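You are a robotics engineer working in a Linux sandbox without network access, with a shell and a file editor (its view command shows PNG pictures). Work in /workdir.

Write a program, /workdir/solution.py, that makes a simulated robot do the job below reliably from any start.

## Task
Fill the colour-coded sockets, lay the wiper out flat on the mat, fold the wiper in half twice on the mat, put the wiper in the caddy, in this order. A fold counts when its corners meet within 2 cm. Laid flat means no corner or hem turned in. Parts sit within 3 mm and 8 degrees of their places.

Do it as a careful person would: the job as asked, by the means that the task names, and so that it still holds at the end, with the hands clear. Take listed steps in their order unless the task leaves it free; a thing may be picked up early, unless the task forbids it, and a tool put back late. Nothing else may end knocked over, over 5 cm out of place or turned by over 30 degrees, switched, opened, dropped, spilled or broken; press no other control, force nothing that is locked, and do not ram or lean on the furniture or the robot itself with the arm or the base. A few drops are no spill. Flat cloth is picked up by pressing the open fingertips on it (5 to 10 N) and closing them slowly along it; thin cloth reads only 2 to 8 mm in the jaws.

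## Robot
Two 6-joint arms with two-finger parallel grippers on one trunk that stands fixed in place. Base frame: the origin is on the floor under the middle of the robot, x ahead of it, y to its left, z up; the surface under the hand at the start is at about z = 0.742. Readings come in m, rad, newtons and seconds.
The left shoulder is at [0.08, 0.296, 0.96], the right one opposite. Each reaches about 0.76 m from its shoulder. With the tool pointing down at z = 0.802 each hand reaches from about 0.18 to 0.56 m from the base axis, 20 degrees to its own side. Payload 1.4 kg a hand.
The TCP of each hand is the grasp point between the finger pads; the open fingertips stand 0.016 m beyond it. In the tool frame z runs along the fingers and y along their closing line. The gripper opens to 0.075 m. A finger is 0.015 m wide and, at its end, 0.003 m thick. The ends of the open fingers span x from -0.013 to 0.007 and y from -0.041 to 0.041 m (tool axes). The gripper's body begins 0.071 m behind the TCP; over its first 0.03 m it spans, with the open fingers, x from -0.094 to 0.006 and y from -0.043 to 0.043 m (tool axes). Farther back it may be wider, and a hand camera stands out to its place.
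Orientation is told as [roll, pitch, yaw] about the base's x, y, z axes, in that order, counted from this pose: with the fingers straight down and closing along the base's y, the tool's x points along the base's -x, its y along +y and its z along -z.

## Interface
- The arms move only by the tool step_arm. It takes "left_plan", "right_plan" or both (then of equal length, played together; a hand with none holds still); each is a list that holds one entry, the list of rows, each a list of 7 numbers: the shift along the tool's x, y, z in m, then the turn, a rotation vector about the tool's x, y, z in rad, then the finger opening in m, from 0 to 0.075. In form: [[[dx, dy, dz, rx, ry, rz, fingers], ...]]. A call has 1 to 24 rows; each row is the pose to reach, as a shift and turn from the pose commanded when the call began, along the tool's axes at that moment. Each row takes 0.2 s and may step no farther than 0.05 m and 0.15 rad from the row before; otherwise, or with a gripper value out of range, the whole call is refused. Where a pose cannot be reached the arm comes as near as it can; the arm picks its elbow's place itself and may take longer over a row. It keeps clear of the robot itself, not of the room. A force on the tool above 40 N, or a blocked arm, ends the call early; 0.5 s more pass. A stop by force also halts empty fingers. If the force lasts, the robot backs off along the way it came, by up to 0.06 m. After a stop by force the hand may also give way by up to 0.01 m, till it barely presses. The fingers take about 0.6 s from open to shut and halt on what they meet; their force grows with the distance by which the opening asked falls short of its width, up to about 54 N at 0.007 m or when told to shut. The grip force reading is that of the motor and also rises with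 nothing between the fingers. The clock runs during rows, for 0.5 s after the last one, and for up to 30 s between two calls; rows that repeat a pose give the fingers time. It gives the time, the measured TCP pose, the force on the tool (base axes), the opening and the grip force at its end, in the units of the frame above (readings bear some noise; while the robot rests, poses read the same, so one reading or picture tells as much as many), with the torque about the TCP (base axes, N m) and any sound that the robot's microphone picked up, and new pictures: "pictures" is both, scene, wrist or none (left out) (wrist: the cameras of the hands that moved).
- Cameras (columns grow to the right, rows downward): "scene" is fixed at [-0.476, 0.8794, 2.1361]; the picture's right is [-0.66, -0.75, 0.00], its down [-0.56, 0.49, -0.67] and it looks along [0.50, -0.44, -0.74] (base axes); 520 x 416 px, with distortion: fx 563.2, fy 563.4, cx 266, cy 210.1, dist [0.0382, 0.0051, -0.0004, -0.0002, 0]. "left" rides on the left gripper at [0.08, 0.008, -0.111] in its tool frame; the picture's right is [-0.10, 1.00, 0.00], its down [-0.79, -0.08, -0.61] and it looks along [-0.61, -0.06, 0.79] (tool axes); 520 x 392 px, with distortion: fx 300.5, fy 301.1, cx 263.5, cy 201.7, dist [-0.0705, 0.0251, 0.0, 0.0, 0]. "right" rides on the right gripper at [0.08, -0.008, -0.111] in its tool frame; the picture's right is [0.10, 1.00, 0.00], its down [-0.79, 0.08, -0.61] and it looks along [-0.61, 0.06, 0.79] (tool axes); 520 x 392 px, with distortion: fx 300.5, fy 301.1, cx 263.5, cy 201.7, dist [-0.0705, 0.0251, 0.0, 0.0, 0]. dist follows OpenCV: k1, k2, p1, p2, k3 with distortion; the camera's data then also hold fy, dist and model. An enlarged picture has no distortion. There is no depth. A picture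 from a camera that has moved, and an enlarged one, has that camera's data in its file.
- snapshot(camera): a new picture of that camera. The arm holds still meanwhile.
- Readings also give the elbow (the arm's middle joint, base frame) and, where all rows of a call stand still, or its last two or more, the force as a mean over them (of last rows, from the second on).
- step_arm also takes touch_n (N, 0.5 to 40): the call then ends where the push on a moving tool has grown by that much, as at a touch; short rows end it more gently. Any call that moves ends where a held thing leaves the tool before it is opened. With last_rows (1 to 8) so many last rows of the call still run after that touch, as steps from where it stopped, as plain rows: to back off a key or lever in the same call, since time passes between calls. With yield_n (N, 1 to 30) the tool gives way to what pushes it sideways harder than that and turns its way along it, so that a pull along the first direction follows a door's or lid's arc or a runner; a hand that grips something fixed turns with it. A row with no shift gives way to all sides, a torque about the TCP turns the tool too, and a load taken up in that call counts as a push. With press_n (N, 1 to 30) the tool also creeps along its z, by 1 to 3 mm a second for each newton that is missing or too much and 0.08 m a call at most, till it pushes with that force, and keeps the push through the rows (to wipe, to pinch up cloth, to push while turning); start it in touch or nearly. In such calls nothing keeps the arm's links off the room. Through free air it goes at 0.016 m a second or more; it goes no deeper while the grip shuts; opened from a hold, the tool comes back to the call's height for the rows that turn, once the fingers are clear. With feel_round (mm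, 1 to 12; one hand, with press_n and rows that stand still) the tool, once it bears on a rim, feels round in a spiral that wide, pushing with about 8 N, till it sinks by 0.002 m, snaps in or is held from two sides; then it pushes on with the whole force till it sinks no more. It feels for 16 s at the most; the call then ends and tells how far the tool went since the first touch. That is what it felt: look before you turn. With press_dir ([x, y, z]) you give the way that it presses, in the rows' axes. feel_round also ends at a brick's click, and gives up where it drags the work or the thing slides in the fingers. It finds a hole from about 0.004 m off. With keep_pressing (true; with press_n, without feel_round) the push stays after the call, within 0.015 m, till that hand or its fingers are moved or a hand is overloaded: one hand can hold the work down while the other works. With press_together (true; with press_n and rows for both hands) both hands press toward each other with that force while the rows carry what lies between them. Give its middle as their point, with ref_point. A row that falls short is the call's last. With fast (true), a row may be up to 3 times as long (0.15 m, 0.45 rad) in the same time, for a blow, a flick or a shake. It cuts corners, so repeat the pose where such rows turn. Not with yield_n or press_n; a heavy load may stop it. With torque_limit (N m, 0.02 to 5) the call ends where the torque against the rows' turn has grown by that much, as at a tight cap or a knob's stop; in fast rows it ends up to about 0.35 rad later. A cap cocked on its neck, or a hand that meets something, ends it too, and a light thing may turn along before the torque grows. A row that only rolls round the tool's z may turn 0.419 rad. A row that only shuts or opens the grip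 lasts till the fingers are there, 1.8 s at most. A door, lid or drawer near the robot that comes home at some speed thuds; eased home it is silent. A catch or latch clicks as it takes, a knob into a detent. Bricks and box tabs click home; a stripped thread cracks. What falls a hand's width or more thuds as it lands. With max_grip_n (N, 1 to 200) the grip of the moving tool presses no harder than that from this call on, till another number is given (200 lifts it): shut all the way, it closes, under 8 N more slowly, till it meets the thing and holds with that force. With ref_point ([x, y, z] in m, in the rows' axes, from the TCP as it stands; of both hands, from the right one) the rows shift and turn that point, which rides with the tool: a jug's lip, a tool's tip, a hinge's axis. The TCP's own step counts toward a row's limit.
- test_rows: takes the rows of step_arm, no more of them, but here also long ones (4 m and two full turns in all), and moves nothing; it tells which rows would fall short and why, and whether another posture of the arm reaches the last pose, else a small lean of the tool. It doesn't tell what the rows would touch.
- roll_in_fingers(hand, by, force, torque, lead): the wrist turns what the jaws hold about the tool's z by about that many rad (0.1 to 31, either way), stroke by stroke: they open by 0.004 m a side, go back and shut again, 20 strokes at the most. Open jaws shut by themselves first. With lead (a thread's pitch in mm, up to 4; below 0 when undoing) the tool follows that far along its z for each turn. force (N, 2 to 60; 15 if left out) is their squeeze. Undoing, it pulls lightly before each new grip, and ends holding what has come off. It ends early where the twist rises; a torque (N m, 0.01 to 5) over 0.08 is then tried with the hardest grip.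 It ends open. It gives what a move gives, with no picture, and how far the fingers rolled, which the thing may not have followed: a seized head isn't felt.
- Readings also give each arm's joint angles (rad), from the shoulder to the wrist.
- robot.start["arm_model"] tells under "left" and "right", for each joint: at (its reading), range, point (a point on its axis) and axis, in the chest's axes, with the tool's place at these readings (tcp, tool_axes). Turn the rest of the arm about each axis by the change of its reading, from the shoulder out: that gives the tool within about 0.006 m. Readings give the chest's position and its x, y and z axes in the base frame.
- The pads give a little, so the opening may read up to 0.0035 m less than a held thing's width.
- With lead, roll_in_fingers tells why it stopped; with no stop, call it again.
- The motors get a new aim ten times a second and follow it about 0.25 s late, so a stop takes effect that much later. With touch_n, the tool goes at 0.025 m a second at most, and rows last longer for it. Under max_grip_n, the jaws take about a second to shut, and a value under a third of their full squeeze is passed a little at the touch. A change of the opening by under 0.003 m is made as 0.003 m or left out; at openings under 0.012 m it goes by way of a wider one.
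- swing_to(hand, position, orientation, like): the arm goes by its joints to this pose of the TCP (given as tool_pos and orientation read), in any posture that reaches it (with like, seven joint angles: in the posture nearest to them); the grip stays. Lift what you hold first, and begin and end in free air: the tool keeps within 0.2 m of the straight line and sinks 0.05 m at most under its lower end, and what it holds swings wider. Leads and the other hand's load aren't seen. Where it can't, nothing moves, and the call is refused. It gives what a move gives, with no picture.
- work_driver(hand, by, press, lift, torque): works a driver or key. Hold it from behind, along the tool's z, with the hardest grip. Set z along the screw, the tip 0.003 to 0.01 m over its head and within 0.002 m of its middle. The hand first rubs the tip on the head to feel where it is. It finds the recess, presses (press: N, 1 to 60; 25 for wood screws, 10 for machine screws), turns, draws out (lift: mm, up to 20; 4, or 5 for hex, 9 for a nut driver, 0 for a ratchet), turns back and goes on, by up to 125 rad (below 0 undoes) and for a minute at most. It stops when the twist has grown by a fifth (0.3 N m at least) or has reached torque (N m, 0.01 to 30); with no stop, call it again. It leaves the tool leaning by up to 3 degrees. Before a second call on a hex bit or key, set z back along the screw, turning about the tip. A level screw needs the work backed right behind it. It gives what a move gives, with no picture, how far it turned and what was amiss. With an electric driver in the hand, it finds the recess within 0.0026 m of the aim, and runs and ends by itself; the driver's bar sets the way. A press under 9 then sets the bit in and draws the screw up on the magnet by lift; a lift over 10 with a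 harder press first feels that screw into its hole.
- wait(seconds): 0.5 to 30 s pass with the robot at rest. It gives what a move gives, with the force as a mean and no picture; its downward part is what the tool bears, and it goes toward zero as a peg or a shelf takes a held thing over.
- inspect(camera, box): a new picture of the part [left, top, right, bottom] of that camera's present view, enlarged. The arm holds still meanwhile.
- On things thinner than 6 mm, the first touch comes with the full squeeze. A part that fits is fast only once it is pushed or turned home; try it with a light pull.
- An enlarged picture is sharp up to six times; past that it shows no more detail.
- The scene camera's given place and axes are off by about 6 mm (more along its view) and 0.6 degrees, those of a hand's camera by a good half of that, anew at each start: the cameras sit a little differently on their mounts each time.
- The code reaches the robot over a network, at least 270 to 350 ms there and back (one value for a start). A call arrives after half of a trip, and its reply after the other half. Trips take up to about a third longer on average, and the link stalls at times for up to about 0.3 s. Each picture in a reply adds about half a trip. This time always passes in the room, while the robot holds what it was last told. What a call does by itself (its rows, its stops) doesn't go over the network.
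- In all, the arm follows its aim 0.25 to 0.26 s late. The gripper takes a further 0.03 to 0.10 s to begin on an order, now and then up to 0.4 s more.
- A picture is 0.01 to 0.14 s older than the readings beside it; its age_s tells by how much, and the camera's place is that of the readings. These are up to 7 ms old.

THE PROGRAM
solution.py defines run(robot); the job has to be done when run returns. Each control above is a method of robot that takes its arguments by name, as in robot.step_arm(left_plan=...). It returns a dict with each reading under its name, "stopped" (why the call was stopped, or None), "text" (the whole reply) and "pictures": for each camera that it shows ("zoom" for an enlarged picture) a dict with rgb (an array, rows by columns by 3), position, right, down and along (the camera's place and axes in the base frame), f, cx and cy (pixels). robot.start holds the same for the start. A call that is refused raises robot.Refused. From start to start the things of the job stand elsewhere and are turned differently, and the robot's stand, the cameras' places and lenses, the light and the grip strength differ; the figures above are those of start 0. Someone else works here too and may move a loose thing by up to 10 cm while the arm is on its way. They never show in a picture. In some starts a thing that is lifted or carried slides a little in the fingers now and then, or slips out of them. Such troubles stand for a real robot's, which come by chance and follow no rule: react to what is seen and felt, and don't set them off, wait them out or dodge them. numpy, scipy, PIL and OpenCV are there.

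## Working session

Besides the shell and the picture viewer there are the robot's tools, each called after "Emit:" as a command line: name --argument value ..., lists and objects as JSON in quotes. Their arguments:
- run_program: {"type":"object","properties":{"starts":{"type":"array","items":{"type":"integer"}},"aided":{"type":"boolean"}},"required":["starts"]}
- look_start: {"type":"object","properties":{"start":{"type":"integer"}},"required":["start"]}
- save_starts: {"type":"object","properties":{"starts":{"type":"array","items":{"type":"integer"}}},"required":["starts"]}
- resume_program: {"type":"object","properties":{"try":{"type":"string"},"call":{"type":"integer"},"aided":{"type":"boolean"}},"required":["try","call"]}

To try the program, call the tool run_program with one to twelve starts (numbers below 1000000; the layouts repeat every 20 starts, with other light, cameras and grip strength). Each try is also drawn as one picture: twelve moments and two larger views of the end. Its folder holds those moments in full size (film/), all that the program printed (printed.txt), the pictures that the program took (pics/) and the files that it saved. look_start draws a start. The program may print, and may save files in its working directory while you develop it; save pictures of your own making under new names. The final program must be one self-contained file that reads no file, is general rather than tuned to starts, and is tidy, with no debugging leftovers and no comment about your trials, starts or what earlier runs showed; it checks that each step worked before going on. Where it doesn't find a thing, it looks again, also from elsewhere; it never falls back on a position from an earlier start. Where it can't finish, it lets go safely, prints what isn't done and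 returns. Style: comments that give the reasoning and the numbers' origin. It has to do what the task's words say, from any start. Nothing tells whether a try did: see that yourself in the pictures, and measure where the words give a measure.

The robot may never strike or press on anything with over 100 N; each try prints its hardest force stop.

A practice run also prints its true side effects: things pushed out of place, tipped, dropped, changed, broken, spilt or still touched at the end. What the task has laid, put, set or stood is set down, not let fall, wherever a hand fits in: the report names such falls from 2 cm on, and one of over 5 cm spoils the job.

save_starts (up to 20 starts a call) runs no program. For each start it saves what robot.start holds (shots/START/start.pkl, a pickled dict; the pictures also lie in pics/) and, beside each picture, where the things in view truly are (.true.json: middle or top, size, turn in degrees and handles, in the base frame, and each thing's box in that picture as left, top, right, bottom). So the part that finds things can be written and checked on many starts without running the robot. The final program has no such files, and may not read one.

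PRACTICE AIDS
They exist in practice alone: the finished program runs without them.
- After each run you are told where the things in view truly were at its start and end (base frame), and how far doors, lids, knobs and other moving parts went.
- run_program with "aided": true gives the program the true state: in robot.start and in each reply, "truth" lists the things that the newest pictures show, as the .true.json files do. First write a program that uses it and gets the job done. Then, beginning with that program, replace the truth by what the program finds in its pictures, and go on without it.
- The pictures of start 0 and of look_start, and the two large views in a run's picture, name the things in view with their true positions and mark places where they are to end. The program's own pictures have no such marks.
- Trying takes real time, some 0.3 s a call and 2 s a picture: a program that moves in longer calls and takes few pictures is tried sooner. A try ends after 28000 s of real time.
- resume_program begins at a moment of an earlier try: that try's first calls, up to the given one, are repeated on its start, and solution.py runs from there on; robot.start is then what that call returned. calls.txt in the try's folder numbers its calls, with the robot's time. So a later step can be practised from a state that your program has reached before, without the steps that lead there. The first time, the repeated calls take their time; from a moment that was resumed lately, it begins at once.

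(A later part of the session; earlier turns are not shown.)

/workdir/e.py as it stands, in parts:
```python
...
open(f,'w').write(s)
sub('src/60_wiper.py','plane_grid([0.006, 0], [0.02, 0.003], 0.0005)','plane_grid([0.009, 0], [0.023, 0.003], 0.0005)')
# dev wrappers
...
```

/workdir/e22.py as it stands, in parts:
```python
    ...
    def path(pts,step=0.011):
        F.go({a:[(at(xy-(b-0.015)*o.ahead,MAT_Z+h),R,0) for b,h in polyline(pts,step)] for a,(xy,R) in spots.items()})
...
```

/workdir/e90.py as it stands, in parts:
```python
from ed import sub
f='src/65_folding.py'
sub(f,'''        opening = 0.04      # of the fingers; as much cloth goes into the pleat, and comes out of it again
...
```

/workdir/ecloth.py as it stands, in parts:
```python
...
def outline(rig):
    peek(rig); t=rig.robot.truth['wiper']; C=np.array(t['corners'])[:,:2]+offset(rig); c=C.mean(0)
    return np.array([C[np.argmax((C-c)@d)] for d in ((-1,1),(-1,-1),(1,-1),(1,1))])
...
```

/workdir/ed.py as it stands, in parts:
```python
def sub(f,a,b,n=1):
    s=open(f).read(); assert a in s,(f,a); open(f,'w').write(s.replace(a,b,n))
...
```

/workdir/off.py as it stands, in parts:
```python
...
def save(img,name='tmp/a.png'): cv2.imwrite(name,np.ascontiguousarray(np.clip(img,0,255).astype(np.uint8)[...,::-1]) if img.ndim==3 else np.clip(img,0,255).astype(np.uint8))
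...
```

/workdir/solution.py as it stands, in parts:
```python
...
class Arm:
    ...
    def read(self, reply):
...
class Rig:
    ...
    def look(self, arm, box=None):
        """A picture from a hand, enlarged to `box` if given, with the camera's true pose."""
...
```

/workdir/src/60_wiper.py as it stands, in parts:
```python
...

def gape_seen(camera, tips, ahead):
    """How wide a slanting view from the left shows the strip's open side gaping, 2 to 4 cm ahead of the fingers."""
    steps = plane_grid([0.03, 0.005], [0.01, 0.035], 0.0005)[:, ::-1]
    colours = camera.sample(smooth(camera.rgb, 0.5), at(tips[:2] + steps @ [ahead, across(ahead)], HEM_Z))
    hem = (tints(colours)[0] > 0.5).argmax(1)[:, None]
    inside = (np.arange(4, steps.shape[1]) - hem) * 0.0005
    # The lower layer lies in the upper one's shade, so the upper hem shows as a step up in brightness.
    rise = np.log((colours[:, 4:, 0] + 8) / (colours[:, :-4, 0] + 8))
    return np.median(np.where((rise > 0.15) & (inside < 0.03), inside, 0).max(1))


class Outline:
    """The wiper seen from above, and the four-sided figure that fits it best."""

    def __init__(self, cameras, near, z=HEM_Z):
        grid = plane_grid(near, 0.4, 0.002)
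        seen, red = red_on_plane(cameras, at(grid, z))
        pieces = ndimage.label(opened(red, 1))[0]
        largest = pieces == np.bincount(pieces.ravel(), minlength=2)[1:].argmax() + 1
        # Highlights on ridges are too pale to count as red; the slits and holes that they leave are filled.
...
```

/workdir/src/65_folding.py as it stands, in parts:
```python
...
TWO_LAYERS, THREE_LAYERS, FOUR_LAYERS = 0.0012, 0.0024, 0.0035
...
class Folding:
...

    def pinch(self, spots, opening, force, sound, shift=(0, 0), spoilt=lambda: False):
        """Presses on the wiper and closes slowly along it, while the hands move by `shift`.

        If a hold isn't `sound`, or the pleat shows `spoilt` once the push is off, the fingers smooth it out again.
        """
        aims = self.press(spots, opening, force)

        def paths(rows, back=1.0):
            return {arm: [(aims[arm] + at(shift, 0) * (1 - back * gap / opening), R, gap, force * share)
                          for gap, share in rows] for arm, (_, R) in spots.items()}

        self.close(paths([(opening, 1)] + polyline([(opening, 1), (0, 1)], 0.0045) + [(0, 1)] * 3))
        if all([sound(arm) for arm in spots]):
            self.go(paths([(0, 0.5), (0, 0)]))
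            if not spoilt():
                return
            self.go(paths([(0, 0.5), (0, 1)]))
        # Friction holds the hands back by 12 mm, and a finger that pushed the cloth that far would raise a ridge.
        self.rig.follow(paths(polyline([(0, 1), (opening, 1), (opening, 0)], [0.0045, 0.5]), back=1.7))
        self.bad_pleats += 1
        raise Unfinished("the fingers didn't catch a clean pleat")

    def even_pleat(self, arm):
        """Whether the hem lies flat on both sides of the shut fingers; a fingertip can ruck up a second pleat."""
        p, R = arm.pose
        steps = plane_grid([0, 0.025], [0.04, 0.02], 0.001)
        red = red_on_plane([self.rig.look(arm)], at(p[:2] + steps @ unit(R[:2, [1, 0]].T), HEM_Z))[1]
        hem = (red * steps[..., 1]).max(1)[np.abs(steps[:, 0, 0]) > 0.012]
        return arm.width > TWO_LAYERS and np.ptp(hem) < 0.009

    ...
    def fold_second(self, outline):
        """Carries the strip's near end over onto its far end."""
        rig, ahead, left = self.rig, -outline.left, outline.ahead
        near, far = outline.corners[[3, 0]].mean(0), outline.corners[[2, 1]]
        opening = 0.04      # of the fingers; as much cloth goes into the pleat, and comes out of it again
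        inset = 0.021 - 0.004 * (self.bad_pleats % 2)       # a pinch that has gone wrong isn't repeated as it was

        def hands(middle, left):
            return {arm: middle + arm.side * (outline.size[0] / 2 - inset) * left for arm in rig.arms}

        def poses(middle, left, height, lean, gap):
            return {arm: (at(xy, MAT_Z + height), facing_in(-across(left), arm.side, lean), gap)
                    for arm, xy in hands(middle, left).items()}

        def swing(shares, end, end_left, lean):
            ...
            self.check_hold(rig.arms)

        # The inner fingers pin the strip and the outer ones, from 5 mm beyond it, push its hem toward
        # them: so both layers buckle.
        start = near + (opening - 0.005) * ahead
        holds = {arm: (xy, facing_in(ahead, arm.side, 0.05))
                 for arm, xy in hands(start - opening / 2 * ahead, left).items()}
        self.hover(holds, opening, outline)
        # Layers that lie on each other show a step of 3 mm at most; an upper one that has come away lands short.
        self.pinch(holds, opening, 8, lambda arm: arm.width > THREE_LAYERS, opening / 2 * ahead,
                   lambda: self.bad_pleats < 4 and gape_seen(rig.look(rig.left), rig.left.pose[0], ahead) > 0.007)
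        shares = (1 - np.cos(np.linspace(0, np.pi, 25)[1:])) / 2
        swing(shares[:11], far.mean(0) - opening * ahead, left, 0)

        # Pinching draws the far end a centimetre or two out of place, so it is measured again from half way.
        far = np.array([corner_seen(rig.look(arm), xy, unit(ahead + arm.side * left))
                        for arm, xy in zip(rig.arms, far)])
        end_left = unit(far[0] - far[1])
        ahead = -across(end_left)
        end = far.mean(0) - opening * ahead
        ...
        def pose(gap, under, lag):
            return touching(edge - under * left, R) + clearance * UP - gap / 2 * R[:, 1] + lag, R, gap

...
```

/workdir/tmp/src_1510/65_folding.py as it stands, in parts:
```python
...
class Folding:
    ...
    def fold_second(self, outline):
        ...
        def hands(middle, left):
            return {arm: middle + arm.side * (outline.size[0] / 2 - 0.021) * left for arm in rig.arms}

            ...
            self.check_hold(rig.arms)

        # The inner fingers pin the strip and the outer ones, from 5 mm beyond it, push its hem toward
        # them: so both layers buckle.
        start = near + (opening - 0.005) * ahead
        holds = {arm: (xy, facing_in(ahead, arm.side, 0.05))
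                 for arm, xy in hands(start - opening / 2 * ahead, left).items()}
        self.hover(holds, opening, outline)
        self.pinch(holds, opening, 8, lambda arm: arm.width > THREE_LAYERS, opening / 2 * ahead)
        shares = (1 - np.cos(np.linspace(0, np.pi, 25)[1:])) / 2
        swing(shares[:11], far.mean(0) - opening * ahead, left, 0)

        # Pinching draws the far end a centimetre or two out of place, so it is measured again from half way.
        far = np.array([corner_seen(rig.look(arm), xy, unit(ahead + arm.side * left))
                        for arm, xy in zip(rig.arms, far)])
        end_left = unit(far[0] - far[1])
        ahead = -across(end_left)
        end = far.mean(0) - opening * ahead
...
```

View /workdir/tmp/gapes.png

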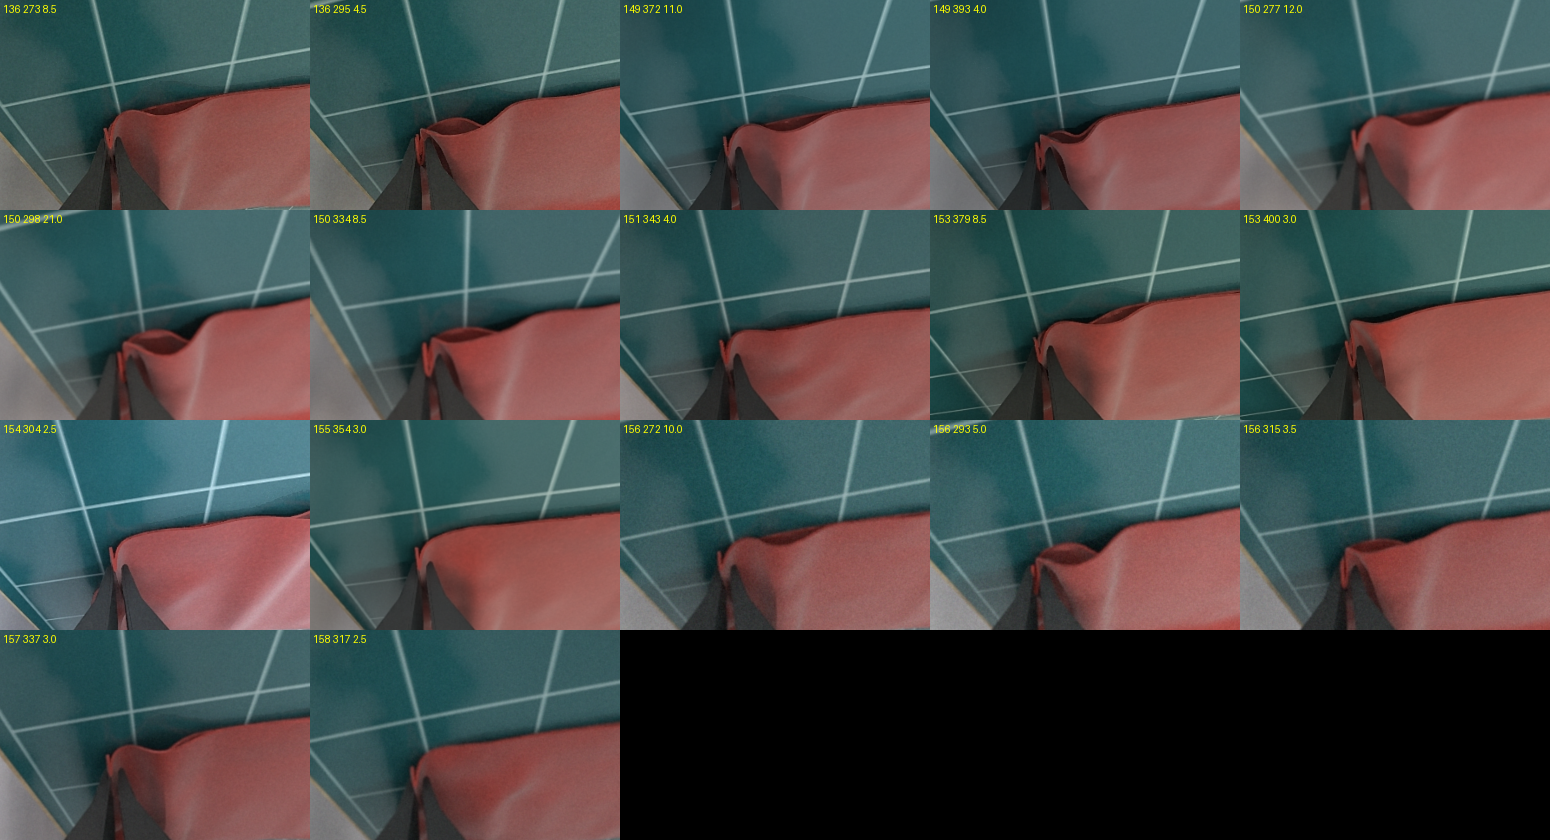

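```bash
cd /workdir && cat src/55_kitting.py
```

```text
# ---------------------------------------------------------------------------------------------
# Step 1: the parts go into their sockets, by the left hand
# ---------------------------------------------------------------------------------------------

GRIP_HEIGHT = 0.029     # fingertips above a part's foot: 9 mm are left over the strip when it is home
GRIP_AHEAD = 0.004      # the pads' middle lies this far ahead of the fingertips' line
ABOVE_PARTS = 0.85      # fingertips at this height clear the tallest part, even in its socket


class Kitting:
    def __init__(self, rig):
        self.rig, self.arm = rig, rig.left
        self.parts, self.caddy = kit(), Caddy()
        self.held = None        # the part in the fingers,
        self.in_hand = None     # and its foot and axis in their frame
        self.glimpses = []      # pictures from places where a part was not as expected
        self.chance = np.random.default_rng(0)

    def floor_at(self, xy):
        if self.caddy.within(CADDY_BOX, xy):
            return TRAY_Z if self.caddy.within(TRAY_BOX, xy) else STRIP_Z
        return MAT_Z if (np.abs(xy[:2] - self.rig.mat) < MAT_HALF).all() else TABLE_Z

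    def things(self, but=None):
        """Points on the parts, to keep clear of."""
        return np.reshape([part.surface() for part in self.parts if part is not but and part.foot is not None], (-1, 3))

    def survey(self):
        """Finds the caddy and all the parts; if some are missing, it looks from more places."""
        arm, caddy = self.arm, self.caddy
        cameras, self.glimpses = self.glimpses, []
        rounds = [[(0.2, 0.3, 0.95, 0), (0.31, 0.37, 0.95, 0), (0.39, 0.3, 0.94, 0)],
                  [(0.3, 0.15, 0.95, -0.9), (0.22, 0.2, 0.94, -1.5), (0.24, 0.46, 0.94, 1.1), (0.37, 0.45, 0.94, 0.6)],
                  [(0.42, 0.1, 0.93, -0.4), (0.3, -0.03, 0.94, -0.9), (0.22, 0.4, 0.9, -1.2), (0.46, 0.36, 0.9, 0)]]
        for views in rounds:
            for x, y, z, yaw in views:
                p = np.array([x, y, z])
                self.rig.fly({arm: (p, tool(yaw, arm.least_tilt([p], yaw)), OPEN)}, hold=1)
                cameras.append(self.rig.look(arm))
            if not (any([caddy.sight(camera) for camera in cameras]) if caddy.slots else caddy.read_code(cameras)):
                continue
            for part in self.parts:
                part.seated = self.in_socket(part, cameras)
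                home = at(caddy.socket(part), TRAY_Z), UP
                part.foot, part.axis = home if part.seated else part.locate(cameras, self.floor_at)
            # A part that seems to lie may only be seen badly, so that calls for the second round too.
            if all(part.foot is not None and (part.axis[2] > 0.7 or len(cameras) > 5) for part in self.parts):
                return
        if caddy.slots is None:
            raise Unfinished("the caddy's sockets are nowhere to be seen")

    def in_socket(self, part, cameras):
        """Whether pictures show a part standing sunk in its socket."""
        foot, votes = at(self.caddy.socket(part), TRAY_Z), []
        for camera in cameras:
            # Standing on the strip instead, it would show 2 cm higher and longer.
            match, in_view, _ = part.sunk().overlap(camera, foot, UP)
            votes.append(in_view * np.array([1, match, part.overlap(camera, at(foot, STRIP_Z), UP)[0]]))
        seen, home, proud = np.sum(votes, axis=0)
        # Seated parts give 0.45 to 0.85, one that lies across its socket up to 0.5.  What was felt decides between.
        return home > 0.35 * seen - 0.01 if part.seated else home > max(0.55 * seen, 0.3, proud - 0.08 * seen)

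    def close_up(self, point, half=110):
        """An enlarged picture round a point."""
        half = np.array([half, 0.75 * half])
        middle = np.clip(self.arm.camera_at(*self.arm.pose).pixel(point), half, self.arm.lens.clear.shape[::-1] - half)
        return self.rig.look(self.arm, np.r_[middle - half, middle + half])

    def hover(self, part, tips, opening, yaws):
        """Goes above a part, turned for an easy grip with a free view, and finds it anew from there."""
        arm, others, options = self.arm, self.things(part), []
        above = at(tips, ABOVE_PARTS)
        # Close to the deck the wrist has room only if the hand leans away from it.
        for lean in (0, 0.28) if tips[0] < DECK[0] + 0.1 else (0,):
            for yaw in yaws:
                tilt = arm.least_tilt([tips, above], yaw)
                R = turn([0, lean, 0]) @ tool(yaw, tilt)
                eye = arm.camera_at(above, R).p
                past_deck = np.interp(DECK[1], [TABLE_Z, eye[2]], [tips[0] - part.radius, eye[0]]) - DECK[0]
                room = min([hand_room(tips + up * UP, R, opening, others) for up in (0, 0.02, 0.04)] + [0.012])
                # A hemmed-in part is taken only when waiting for its neighbours to go hasn't helped.
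                if tilt < 0.46 and (room > 0.002 or part.mishaps > 4):
                    # Chance decides between equals, so a second try is not the same as the first.
                    options.append((200 * room + 20 * min(past_deck, 0) - 2 * (tilt + lean) - 0.1 * abs(yaw - 0.3)
                                    - 2 * lean * abs(np.sin(yaw)) + 0.3 * self.chance.random() * part.mishaps, yaw, R))
        for _, yaw, R in sorted(options, key=lambda option: -option[0]):
            if self.rig.allows(arm, [(above, R), (tips - [0.006, 0, 0], R)]):
                self.rig.fly({arm: (above, R, opening)}, hold=1)
                self.find_again(part)
                return yaw, R
        part.mishaps = max(part.mishaps, 4)
        raise Unfinished(f"the {part.name} is out of reach")

    def find_again(self, part):
        camera = self.close_up(part.foot + part.middle * part.axis)
        fits = [part.refined(camera, part.foot, part.axis, 0.015)]
        if part.axis[2] < 0.7:      # from afar, a lying part can be seen end for end
            fits.append(part.refined(camera, part.foot + 2 * part.middle * part.axis, -part.axis, 0.015))
        score, foot, axis = max(fits, key=lambda fit: fit[0] + part.stands_out(camera, *fit[1:]))
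        if score < 0.45:
            self.glimpses = [self.rig.look(self.arm)]
            raise Unfinished(f"the {part.name} is no longer where it was")
        part.foot, part.axis = foot, axis

    def take(self, part, tips, R):
        """Goes straight down round a part and grips it.  The arm's lag, read part way, is made up for."""
        arm = self.arm
        lag = np.zeros(2)
        for height in (0.045, 0.02, -0.001):
            self.rig.fly({arm: (tips + at(lag, height), R, None)}, pace=0.015)
            lag += 0.7 * (tips - arm.pose[0])[:2]
        self.rig.grip({arm: 0.0})
        if not -0.005 < arm.width - 2 * part.radius < 0.002:        # the pads give by up to 3.5 mm
            raise Unfinished(f"the fingers didn't close on the {part.name}")
        p, R = arm.pose
        # The fingers have pushed it to the middle between them and squared it to their pads.
        self.held, self.in_hand = part, (R.T @ (part.foot - p) * [1, 0, 1], unit(R.T @ part.axis * [1, 0, 1]))

    def holding(self, foot, yaw):
        """The hand's pose that holds the part upright with its foot at a place."""
        in_hand, axis = self.in_hand
        R = tool(yaw, np.arctan2(-axis[0], -axis[2]))
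        return foot - R @ in_hand, R, 0.0

    def held_pose(self):
        p, R = self.arm.pose
        return p + R @ self.in_hand[0], R @ self.in_hand[1]

    def check_hold(self, stopped):
        part = self.held
        if self.arm.width < part.radius:
            self.held = None
            raise Unfinished(f"the {part.name} slipped from the fingers")
        if stopped:
            raise Unfinished(f"a move with the {part.name} was cut short: {stopped}")

    def carry(self, goal):
        """Takes the hand to a pose, with the held part no higher than the things on the way call for."""
        part, start, others = self.held, self.arm.pose, self.things(self.held)
        count = int(max(dist(start[0][:2], goal[0][:2]) / 0.012, np.linalg.norm(rotvec(start[1].T @ goal[1])) / 0.1))
        poses = [between(start, goal, share) for share in np.linspace(0, 1, count + 2)]
        for p, R in poses:
            ends = p + (self.in_hand[0] + [[0], [0.5 * part.height], [part.height]] * self.in_hand[1]) @ R.T
            lowest = ends[:, 2].min() - part.radius * np.hypot(*(R @ self.in_hand[1])[:2])
            floor = STRIP_Z if self.caddy.within(CADDY_BOX, ends, 0.035).any() else MAT_Z
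            below = dist(others[:, None, :2], ends[:, :2]).min(1) < part.radius + 0.012
            p[2] += others[below, 2].max(initial=floor) + 0.012 - lowest
            while hand_room(p, R, 2 * part.radius, others) < 0.007:
                p[2] += 0.005
        heights = ndimage.maximum_filter1d([p[2] for p, _ in poses], 3)
        way = [start] + [(at(p, z), R) for (p, R), z in zip(poses, heights)] + [goal]
        self.check_hold(self.rig.follow({self.arm: [(*pose, 0.0) for pose in glide(way, 0.018)]}))

    def set_down(self, goal):
        """Carries the held part to where the hand at this pose rests it on its floor, and lets go."""
        arm, part = self.arm, self.held
        p, R = goal[:2]
        self.carry((p + 0.012 * UP, R))
        self.check_hold(self.rig.move({arm: (p - 0.003 * UP, R, 0.0)}, pace=0.006))
        foot, axis = self.held_pose()
        part.foot, part.axis = foot, UP if axis[2] > 0.7 else unit(at(axis, 0))
        self.let_go(0.016)

    def let_go(self, spare):
        arm = self.arm
        self.rig.grip({arm: 2 * self.held.radius + spare})
        self.held = None
        self.rise()

    def rise(self):
        """Up until the fingers are clear of everything."""
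        if self.arm.pose[0][2] < ABOVE_PARTS - 0.005:
            self.rig.withdraw([self.arm], ABOVE_PARTS, pace=0.02)

    def sight_socket(self):
        """Measures the caddy from close by, and returns the picture."""
        caddy = self.caddy
        camera = self.close_up(at(caddy.socket(self.held), STRIP_Z + 0.005), 130)

        def labels():
            return fit_edges(camera, caddy.wire, [*caddy.origin, caddy.yaw], [0.004, 0.004, 0.02],
                             [0.004, 0.002, 0.001])

        caddy.sight(camera)
        x, share = labels()
        if share < 0.5 and caddy.sight(self.rig.look(self.arm)):
            x, share = labels()
        if share < 0.5:
            raise Unfinished("the caddy is no longer where it was")
        caddy.origin, caddy.yaw = x[:2], x[2]
        return camera

    def sight_hold(self, camera, slid):
        """Measures how the part now sits in the fingers, given how far it is known to have slid up."""
        part, (p, R), (foot, axis) = self.held, self.arm.pose, self.held_pose()

        def pose(x):    # slid along itself, swung about the closing line, and shifted across the pads
            swung = turn(R[:, 1] * x[1]) @ axis
            return foot + 0.036 * (axis - swung) + x[0] * swung + x[2] * R[:, 1] + x[3] * np.cross(R[:, 1], axis), swung

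        def fit(slide, swing, spread):
            return fit_edges(camera, lambda x: part.wire(camera, *pose(x)), [slide, swing, 0, 0], spread,
                             [0.003, 0.0015, 0.001])

        # One picture hardly tells a slide from a shift, so the part is taken to sit as before while that fits.
        y, share = fit(slid, 0, [0.0002, 0.01, 0.0007, 0.002])
        if share < 0.65:
            guesses = [(slide, swing) for slide in (0, -0.005, -0.01) for swing in (0, 0.15, -0.15)] + [(-0.015, 0)]
            fits = [fit(*guess, [0.003, 0.05, 0.0007, 0.001]) for guess in guesses]
            other, better = max(fits, key=lambda result: result[1])
            if better > share + 0.12:
                y, share = other, better
        if share < 0.4:
            raise Unfinished(f"the {part.name} has shifted too far in the fingers")
        foot, axis = pose(y)
        self.in_hand = R.T @ (foot - p), R.T @ axis

    def insert(self, part):
        """Puts the held part into its socket, which has only 0.8 mm to spare on each side."""
        arm, caddy = self.arm, self.caddy
        # Turned by 0.9 rad toward the empty side, the fingers pass in front of the neighbour.
        options = []
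        for yaw in caddy.yaw + np.arange(-1.5, 1.6, 0.15):
            p, R, _ = self.holding(at(caddy.socket(part), TRAY_Z), yaw)
            room = min(hand_room(p, R, 2 * part.radius + 0.006, self.things(part)), 0.007)
            options.append((room + 0.1 * min(arm.ease(at(p, ABOVE_PARTS), R), 0.05) - 1e-4 * abs(yaw - 0.3), yaw))
        yaw = max(options)[1]

        def go(offset, *heights):
            """Takes the foot through heights over the rim; returns how far it then is from the socket's mouth."""
            poses = [self.holding(at(caddy.socket(part) + offset, STRIP_Z + height), yaw) for height in heights]
            self.check_hold(self.rig.follow({arm: poses}))
            return self.held_pose()[0] - at(caddy.socket(part), STRIP_Z)

        slid = 0.0
        for attempt in range(8):
            # Over the dark hole the foot's edge wouldn't show, so it is measured over the tray's edge.
            self.carry(self.holding(at(caddy.socket(part) + 0.028 * heading(caddy.yaw), STRIP_Z + 0.016), yaw)[:2])
            # Where the hand is held up on the way, the part has slid down in the fingers and stands on the strip.
            height = self.held_pose()[0][2] - STRIP_Z
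            self.sight_hold(self.sight_socket(), -height if height > 0.026 else slid)
            # If measuring twice hasn't helped, the aim goes round the measured place.
            aim = 0.0012 * heading(2.4 * attempt) * (attempt > 1)
            go(0.014 * heading(caddy.yaw), 0.016)
            lag = aim - go(aim, 0.016, 0.016, 0.011, 0.006)[:2]
            self.sight_socket()
            # Friction leaves the hand a millimetre or two off, but alike each time it comes down alike.
            descent = 0.012, 0.012, 0.008, 0.004
            for _ in range(4):
                miss = aim - go(aim + lag, *descent, 0.001)[:2]
                if dist(miss, 0) < 0.0005:
                    break
                lag += 0.8 * miss
            else:
                go(aim + lag, *descent)
            # Pressed on the rim with 6 N, the soft arm still reads 3 to 5 mm deep; in the hole, 10 or more.
            depth = -go(aim + lag, -0.002, -0.005, -0.009, -0.013)[2]
            if depth > 0.008 and -go(aim + lag, -0.018, -0.023)[2] > 0.016:
                part.foot, part.axis, part.seated = at(caddy.socket(part), TRAY_Z), UP, True
                self.let_go(0.006)
                part.seated = self.in_socket(part, [self.rig.look(arm)])
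                return
            slid = depth - 0.004 if abs(depth - 0.004) > 0.002 else 0.0
            go(aim + lag, 0.0, 0.008, 0.016)
        raise Unfinished(f"the {part.name} won't go into its socket")

    def pick(self, part):
        """Takes a standing part from above."""
        height = part.foot[2] + GRIP_HEIGHT
        yaw, R = self.hover(part, at(part.foot, height), 2 * part.radius + 0.02, np.arange(-1.8, 1.9, 0.2))
        self.take(part, at(part.foot[:2] - GRIP_AHEAD * heading(yaw), height), R)

    def free_spot(self):
        """A place on the mat, in easy reach and away from the parts."""
        near = max(self.rig.mat[0] - 0.16, DECK[0] + 0.16)      # a hand that leans back has to clear the deck
        spots = [np.array([near + x, self.rig.mat[1] + y]) for y in (0.11, 0.04) for x in (0, 0.06)]
        return max(spots, key=lambda spot: dist(self.things(self.held)[:, :2], spot).min(initial=0.1))

    def stand_up(self, part):
        """Stands a fallen part on its foot.  That takes room, so it is first laid out on the mat."""
        arm, opening = self.arm, 2 * part.radius + 0.016

        def tips(height):
            return part.foot + 0.031 * part.axis + (height - part.radius) * UP

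        def nearest(yaw):
            return yaw + wrap(angle_of(part.axis) - yaw, np.pi)

        along = wrap(angle_of(part.axis) + np.array([0, np.pi]))
        yaw, R = self.hover(part, tips(0.004), opening, along)
        self.take(part, tips(0.004), turn((nearest(yaw) - yaw) * UP) @ R)
        # Facing across its arm, the hand can lean far forward and far back.
        spot, (_, R) = self.free_spot(), arm.pose
        sideways = arm.outward(spot) + np.pi / 2
        facing = sideways if part.axis[:2] @ heading(yaw) < 0 else sideways - np.pi
        self.carry((at(arm.pose[0], arm.pose[0][2] + 0.012), R))
        halfway = turn(wrap(arm.outward(spot) - yaw) * UP) @ R
        self.carry((at(spot, MAT_Z + 0.02), halfway))
        self.set_down((at(spot, MAT_Z + 0.004), turn(wrap(facing - yaw) * UP) @ R))

        # Gripped with the fingers leaning 45 degrees toward its foot, it is upright when they lean as far back.
        self.rig.fly({arm: (at(spot, ABOVE_PARTS), tool(arm.outward(spot)), opening)})
        self.rig.fly({arm: (at(spot, ABOVE_PARTS), tool(sideways), opening)}, hold=1)
        part.foot[2] = MAT_Z + part.radius
        self.find_again(part)
        yaw = nearest(sideways)
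        if part.axis[:2] @ heading(yaw) > 0:
            raise Unfinished(f"the {part.name} lies the other way round")
        self.rig.fly({arm: (tips(0.06), tool(yaw, 0.78), opening)})
        self.take(part, tips(0.008), tool(yaw, 0.78))
        upright = self.holding(at(spot, MAT_Z), yaw)
        for goal in ((tips(0.055), arm.pose[1], 0.0), (upright[0] + 0.02 * UP, *upright[1:])):
            self.check_hold(self.rig.move({arm: goal}, pace=0.015))
        self.set_down(upright)
        part.foot[2] = MAT_Z
        self.rig.fly({arm: (at(spot, ABOVE_PARTS), tool(yaw), None)})

    def fill(self, part):
        if part.foot is None:
            raise Unfinished(f"the {part.name} is nowhere to be seen")
        if part.axis[2] < 0.7:
            self.stand_up(part)
        self.pick(part)
        self.insert(part)
        if not part.seated:
            raise Unfinished(f"the {part.name} doesn't show in its socket")

    def recover(self):
        """After a mishap: stands or lays what is still held on the mat, and gets the hand clear."""
        arm = self.arm
        if self.held and arm.width > self.held.radius:
            p, R = arm.pose
            foot, axis = self.held_pose()
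            lowest = foot[2] - self.held.radius * np.hypot(*axis[:2])
            self.set_down((at(self.free_spot(), MAT_Z + p[2] - lowest), R))
        self.held = None
        if arm.width > 0.003:
            self.rig.grip({arm: min(arm.width + 0.007, OPEN)})
        self.rise()
        self.rig.robot.wait(seconds=2)      # a fallen part has to come to rest

    def run(self):
        """Fills the sockets that are still empty."""
        shaken, part = False, None
        for _ in range(30):
            try:
                if shaken:
                    self.recover()
                if shaken or part is None:
                    self.survey()
                shaken, left = False, [part for part in self.parts if not part.seated]
                if not left:
                    return
                # Along the row, so that each part has a neighbour on one side only; a troublesome one waits.
                part = min(left, key=lambda part: (part.mishaps // 5, self.caddy.slots[part.colour]))
                if part.mishaps >= 10:
                    break
                self.fill(part)
            except Unfinished as mishap:
                print(f"trying again: {mishap}")
                shaken = True
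                if part:
                    part.mishaps += 1
        raise Unfinished("not in their sockets: " + ", ".join(part.name for part in self.parts if not part.seated))
```

```bash
cd /workdir && ls runs/201_start147/film | tr '\n' ' '; ls runs/201_start147/pics | grep png | tr '\n' ' '; python - <<'EOF'
import glob,os
from PIL import Image,ImageDraw
fs=[f for f in sorted(glob.glob('runs/201_start147/pics/*.png'))]
fs=[f for f in fs if 85<=int(os.path.basename(f)[:3])<=262]
print(len(fs))
W=8; H=(len(fs)+W-1)//W
S=Image.new('RGB',(240*W,180*H))
for i,f in enumerate(fs):
    im=Image.open(f).convert('RGB').resize((240,180)); ImageDraw.Draw(im).text((3,3),os.path.basename(f),fill='magenta'); S.paste(im,(240*(i%W),180*(i//W)))
S.save('tmp/s147.png')
EOF
```

```text
00_0s.png 01_22s.png 02_47s.png 03_73s.png 04_95s.png 05_122s.png 06_164s.png 07_206s.png 08_258s.png 09_319s.png 10_395s.png 11_478s.png 000_left.png 000_right.png 000_scene.png 004_scene.png 006_right.png 009_right.png 011_right.png 012_zoom.png 015_right.png 016_zoom.png 018_right.png 019_zoom.png 022_right.png 023_zoom.png 027_left.png 030_left.png 032_left.png 033_zoom.png 036_left.png 037_zoom.png 039_left.png 040_zoom.png 043_left.png 044_zoom.png 048_left.png 050_left.png 053_left.png 057_zoom.png 064_zoom.png 068_zoom.png 075_left.png 079_zoom.png 092_left.png 094_left.png 097_left.png 099_left.png 102_left.png 105_left.png 107_left.png 112_left.png 115_left.png 117_left.png 120_left.png 122_left.png 125_left.png 127_left.png 131_zoom.png 138_zoom.png 141_zoom.png 149_left.png 152_zoom.png 159_zoom.png 162_zoom.png 171_left.png 175_zoom.png 181_zoom.png 185_zoom.png 193_left.png 197_zoom.png 198_left.png 202_left.png 205_left.png 207_left.png 209_left.png 211_left.png 213_left.png 216_left.png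 218_left.png 220_left.png 222_left.png 225_left.png 229_left.png 231_left.png 233_left.png 236_left.png 238_left.png 240_left.png 242_left.png 244_left.png 247_left.png 249_left.png 251_left.png 255_left.png 258_left.png 260_left.png 262_left.png 264_left.png 266_left.png 268_left.png 271_left.png 273_left.png 275_left.png 277_left.png 281_left.png 284_left.png 286_left.png 288_left.png 290_left.png 292_left.png 294_left.png 296_left.png 299_left.png 301_left.png 303_left.png 307_left.png 309_left.png 311_left.png 314_left.png 316_left.png 318_left.png 320_left.png 322_left.png 324_left.png 326_left.png 329_left.png 54
```

View /workdir/tmp/s147.png

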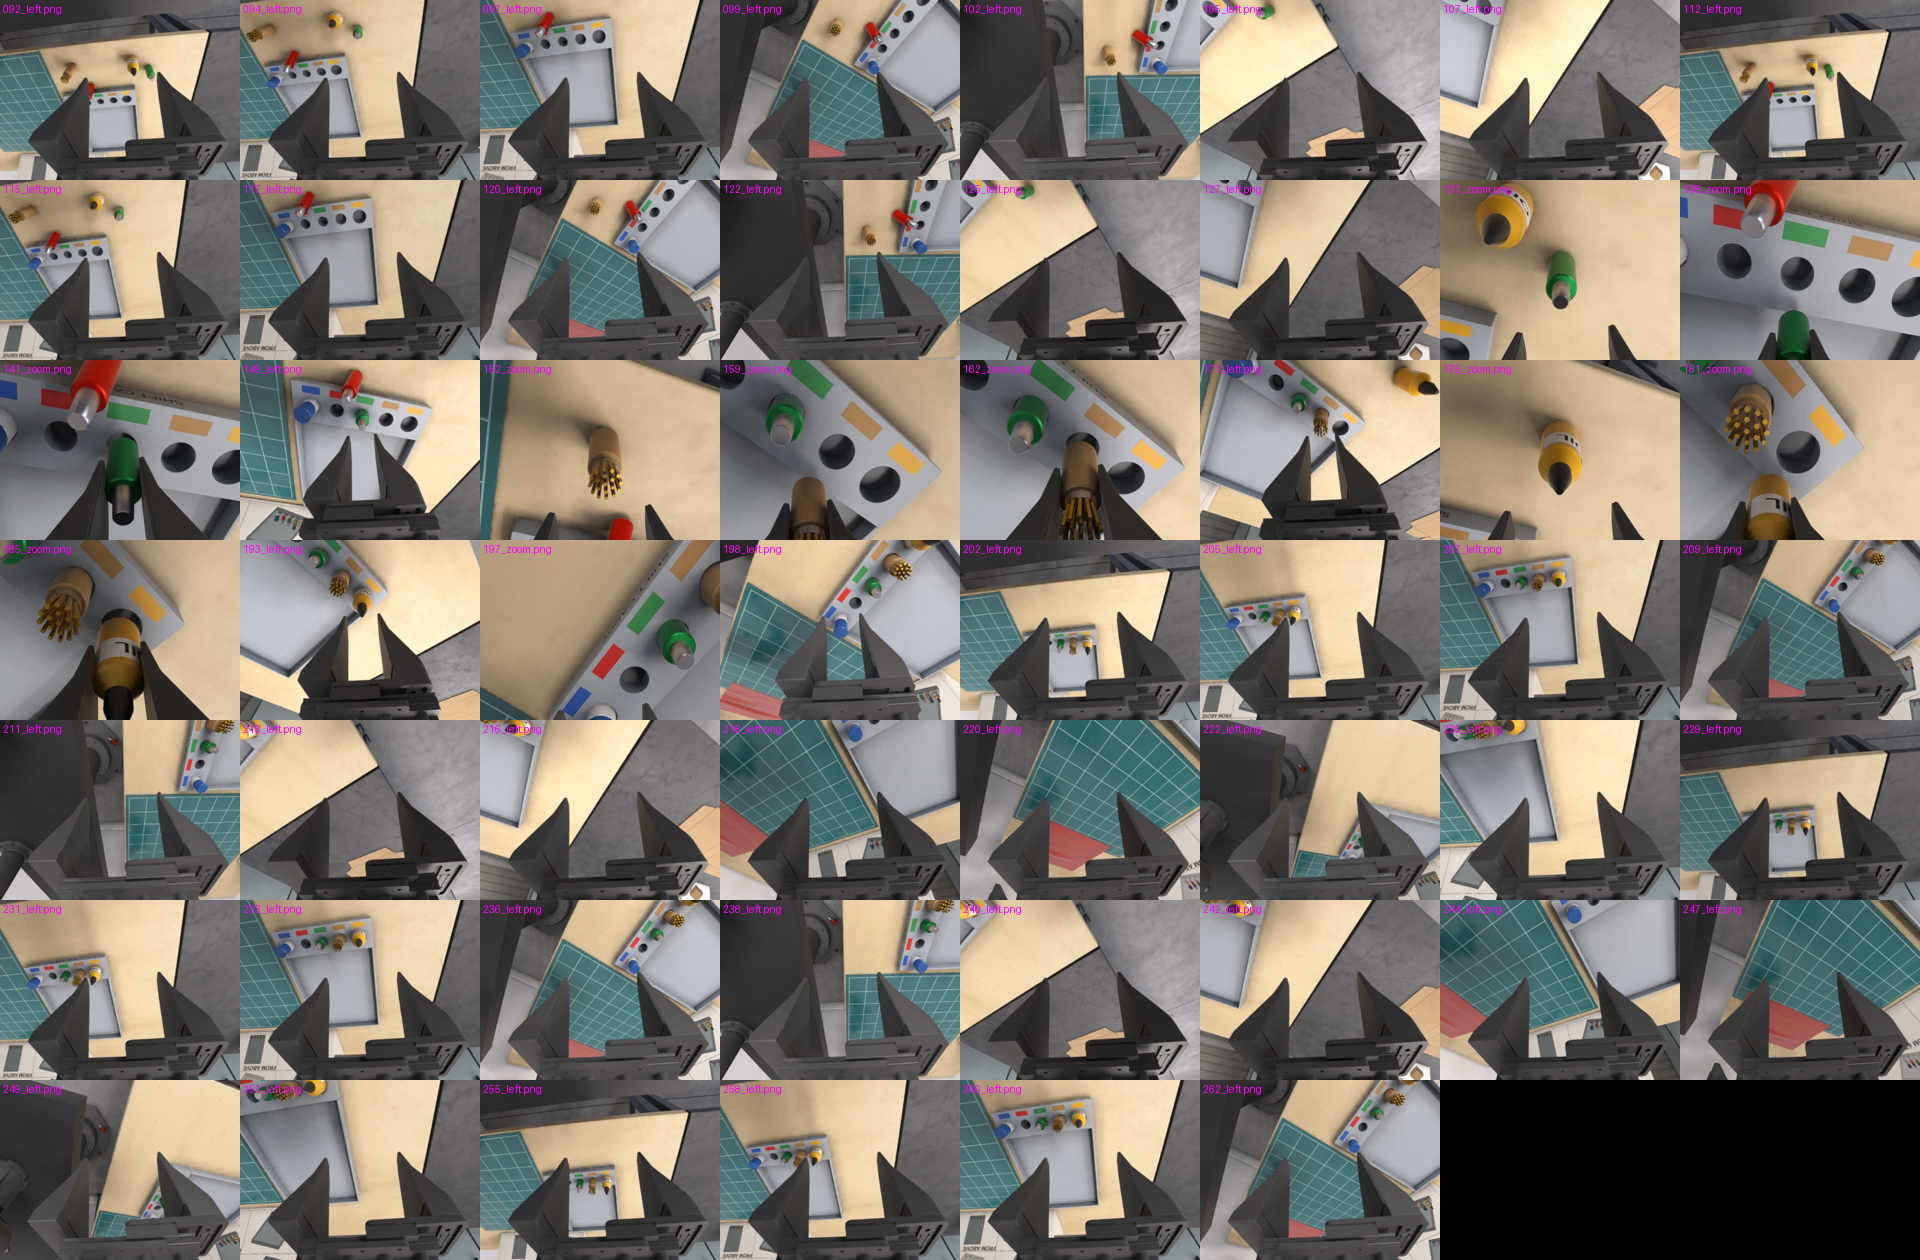

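```bash
cd /workdir && cat > e91.py <<'EOF'
from ed import sub
import re
f='src/65_folding.py'
sub(f,'''        inset = 0.021 - 0.004 * (self.bad_pleats % 2)       # a pinch that has gone wrong isn't repeated as it was
''','')
sub(f,'(outline.size[0] / 2 - inset) * left for arm in rig.arms}','(outline.size[0] / 2 - 0.021) * left for arm in rig.arms}')
sub(f,'''        # Layers that lie on each other show a step of 3 mm at most; an upper one that has come away lands short.
        self.pinch(holds, opening, 8, lambda arm: arm.width > THREE_LAYERS, opening / 2 * ahead,
                   lambda: self.bad_pleats < 4 and gape_seen(rig.look(rig.left), rig.left.pose[0], ahead) > 0.007)
''','''        self.pinch(holds, opening, 8, lambda arm: arm.width > THREE_LAYERS, opening / 2 * ahead)
''')
v3=open('tmp/final_v3.py').read(); s=open(f).read()
a,b='    def pinch(','    def even_pleat('
s=s[:s.index(a)]+v3[v3.index(a):v3.index(b)]+s[s.index(b):]
open(f,'w').write(s)
f='src/60_wiper.py'; s=open(f).read()
s=s[:s.index('def gape_seen')]+s[s.index('class Outline'):]
open(f,'w').write(s)
EOF
PYTHONPATH=. python e91.py && cat src/*.py > solution.py && python namecheck.py solution.py; awk 'length>120' solution.py; diff solution.py tmp/final_v3.py; grep -n "    def locate" -A48 src/50_parts.py
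```

```text
undefined set()
unused ['_', '__init__']
1641d1640
<         self.brim = -np.inf                         # where across the tray its outermost hem lay before any pull
2132c2131
<         self.nudges, self.short, self.brim = self.nudges + 1, np.inf, -np.inf
---
>         self.nudges, self.short = self.nudges + 1, np.inf
2159,2161d2157
<         # The bottom layer stays put, so an outermost hem that has moved is a top one, drawn out beyond it.
<         self.brim = max(self.brim, caddy.local(hem)[1])
<         beyond = self.brim - caddy.local(hem)[1]
2164c2160
<         self.askew = max(short, beyond) > 0.015 or outline.flaw()[1].max() > 0.013
---
>         self.askew = short > 0.015 or outline.flaw()[1].max() > 0.013
2166c2162
<         if short < 0.008 or short > self.short - 0.004 or beyond > 0.012:
---
>         if short < 0.008 or short > self.short - 0.004:
128:    def locate(self, cameras, floor_at):
129-        """The pose, standing or lying, that agrees best with all the pictures; two Nones if none does.
130-
131-        From one place a standing part can look like a lying one; from two it can't.
132-        """
133-        matches = []
134-        for camera in cameras:
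135-            self.overlap(camera, camera.p + camera.R[:, 2], UP)
136-            mask = opened(camera.colours[self.colour] & camera.clear, 1)
137-            _, _, stats, middles = cv2.connectedComponentsWithStats(mask.astype(np.uint8))
138-            for area, pixel in zip(stats[1:, cv2.CC_STAT_AREA], middles[1:]):
139-                distance = dist(at(camera.on_plane(pixel, TABLE_Z), TABLE_Z), camera.p)
140-                # The colour shows over 1.5 to 30 square cm, whichever way a part faces.
141-                if distance > 0.6 or not 1.5e-4 < area * (distance / camera.f) ** 2 < 30e-4:
142-                    continue
143-                for floor in {floor_at(camera.on_plane(pixel, TABLE_Z + z)) for z in (0.01, 0.025, 0.04)}:
144-                    for direction in (None, *np.arange(0, 2 * np.pi, np.pi / 8)):
145-                        xy = camera.on_plane(pixel, floor + (self.middle if direction is None else self.radius))
146-                        foot, axis = self.pose_at(xy, floor, direction)
147-                        match, in_view, foot = self.centred(camera, foot, axis, 0.02)
148-                        borne = any(floor_at(foot + share * self.height * axis) == floor for share in (0.35, 0.6))
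149-                        if match > 0.35 and in_view > 0.5 and borne:
150-                            # Views agree to 5 mm.  A pose that few of them show starts with a doubt.
151-                            votes = [self.centred(other, foot, axis, 0.005)[:2] for other in cameras] + [(0.3, 0.4)]
152-                            votes, weights = np.transpose(votes)
153-                            matches.append((votes @ weights / weights.sum() + 0.1 * axis[2], camera, foot, axis))
154-        # The colour alone doesn't tell top from foot; the edges of the whole shape do.
155-        fits = []
156-        for agreement, camera, foot, axis in sorted(matches, key=lambda match: -match[0])[:6]:
157-            score, foot, axis = self.refined(camera, foot, axis)
158-            fits.append((agreement + score, foot, axis))
159-        score, foot, axis = max(fits, key=lambda fit: fit[0], default=(0, None, None))
160-        return (foot, axis) if score > 0.95 else (None, None)       # true matches reach 1.2 to 1.8
161-
162-
163-def kit():
164-    """The five parts, measured in close pictures (mm)."""
165-    gauge = [(0, 9.9), (44, 9.9), (45, 5.5), (65, 5.5)], (1, 1, 0), [0, 1, 3]
166-    return [Part("wax stick", "blue", [(0, 11.4), (34.7, 11.4), (61, 11.4)], (0, 1), [0, 1, 2]),
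167-            Part("red gauge", "red", *gauge), Part("green gauge", "green", *gauge),
168-            Part("tip brush", "brown", [(0, 11), (48.5, 11), (49.5, 8), (71, 9.7)], (1, 1, 2), [0, 1]),
169-            Part("oil dropper", "yellow", [(0, 13.5), (24, 13.5), (44, 13.5), (52, 13.5), (63, 6.5), (84, 2.7)],
170-                 (1, 2, 1, 1, 0), [0, 4])]
171-
172-
173-STRIP_Z = TABLE_Z + 0.024       # the top of the socket strip and of the tray's rim
174-TRAY_Z = TABLE_Z + 0.004        # the floor of the tray and of the sockets
175-PITCH = 0.04
176-LABEL_HALF = np.array([0.005, 0.013])
```

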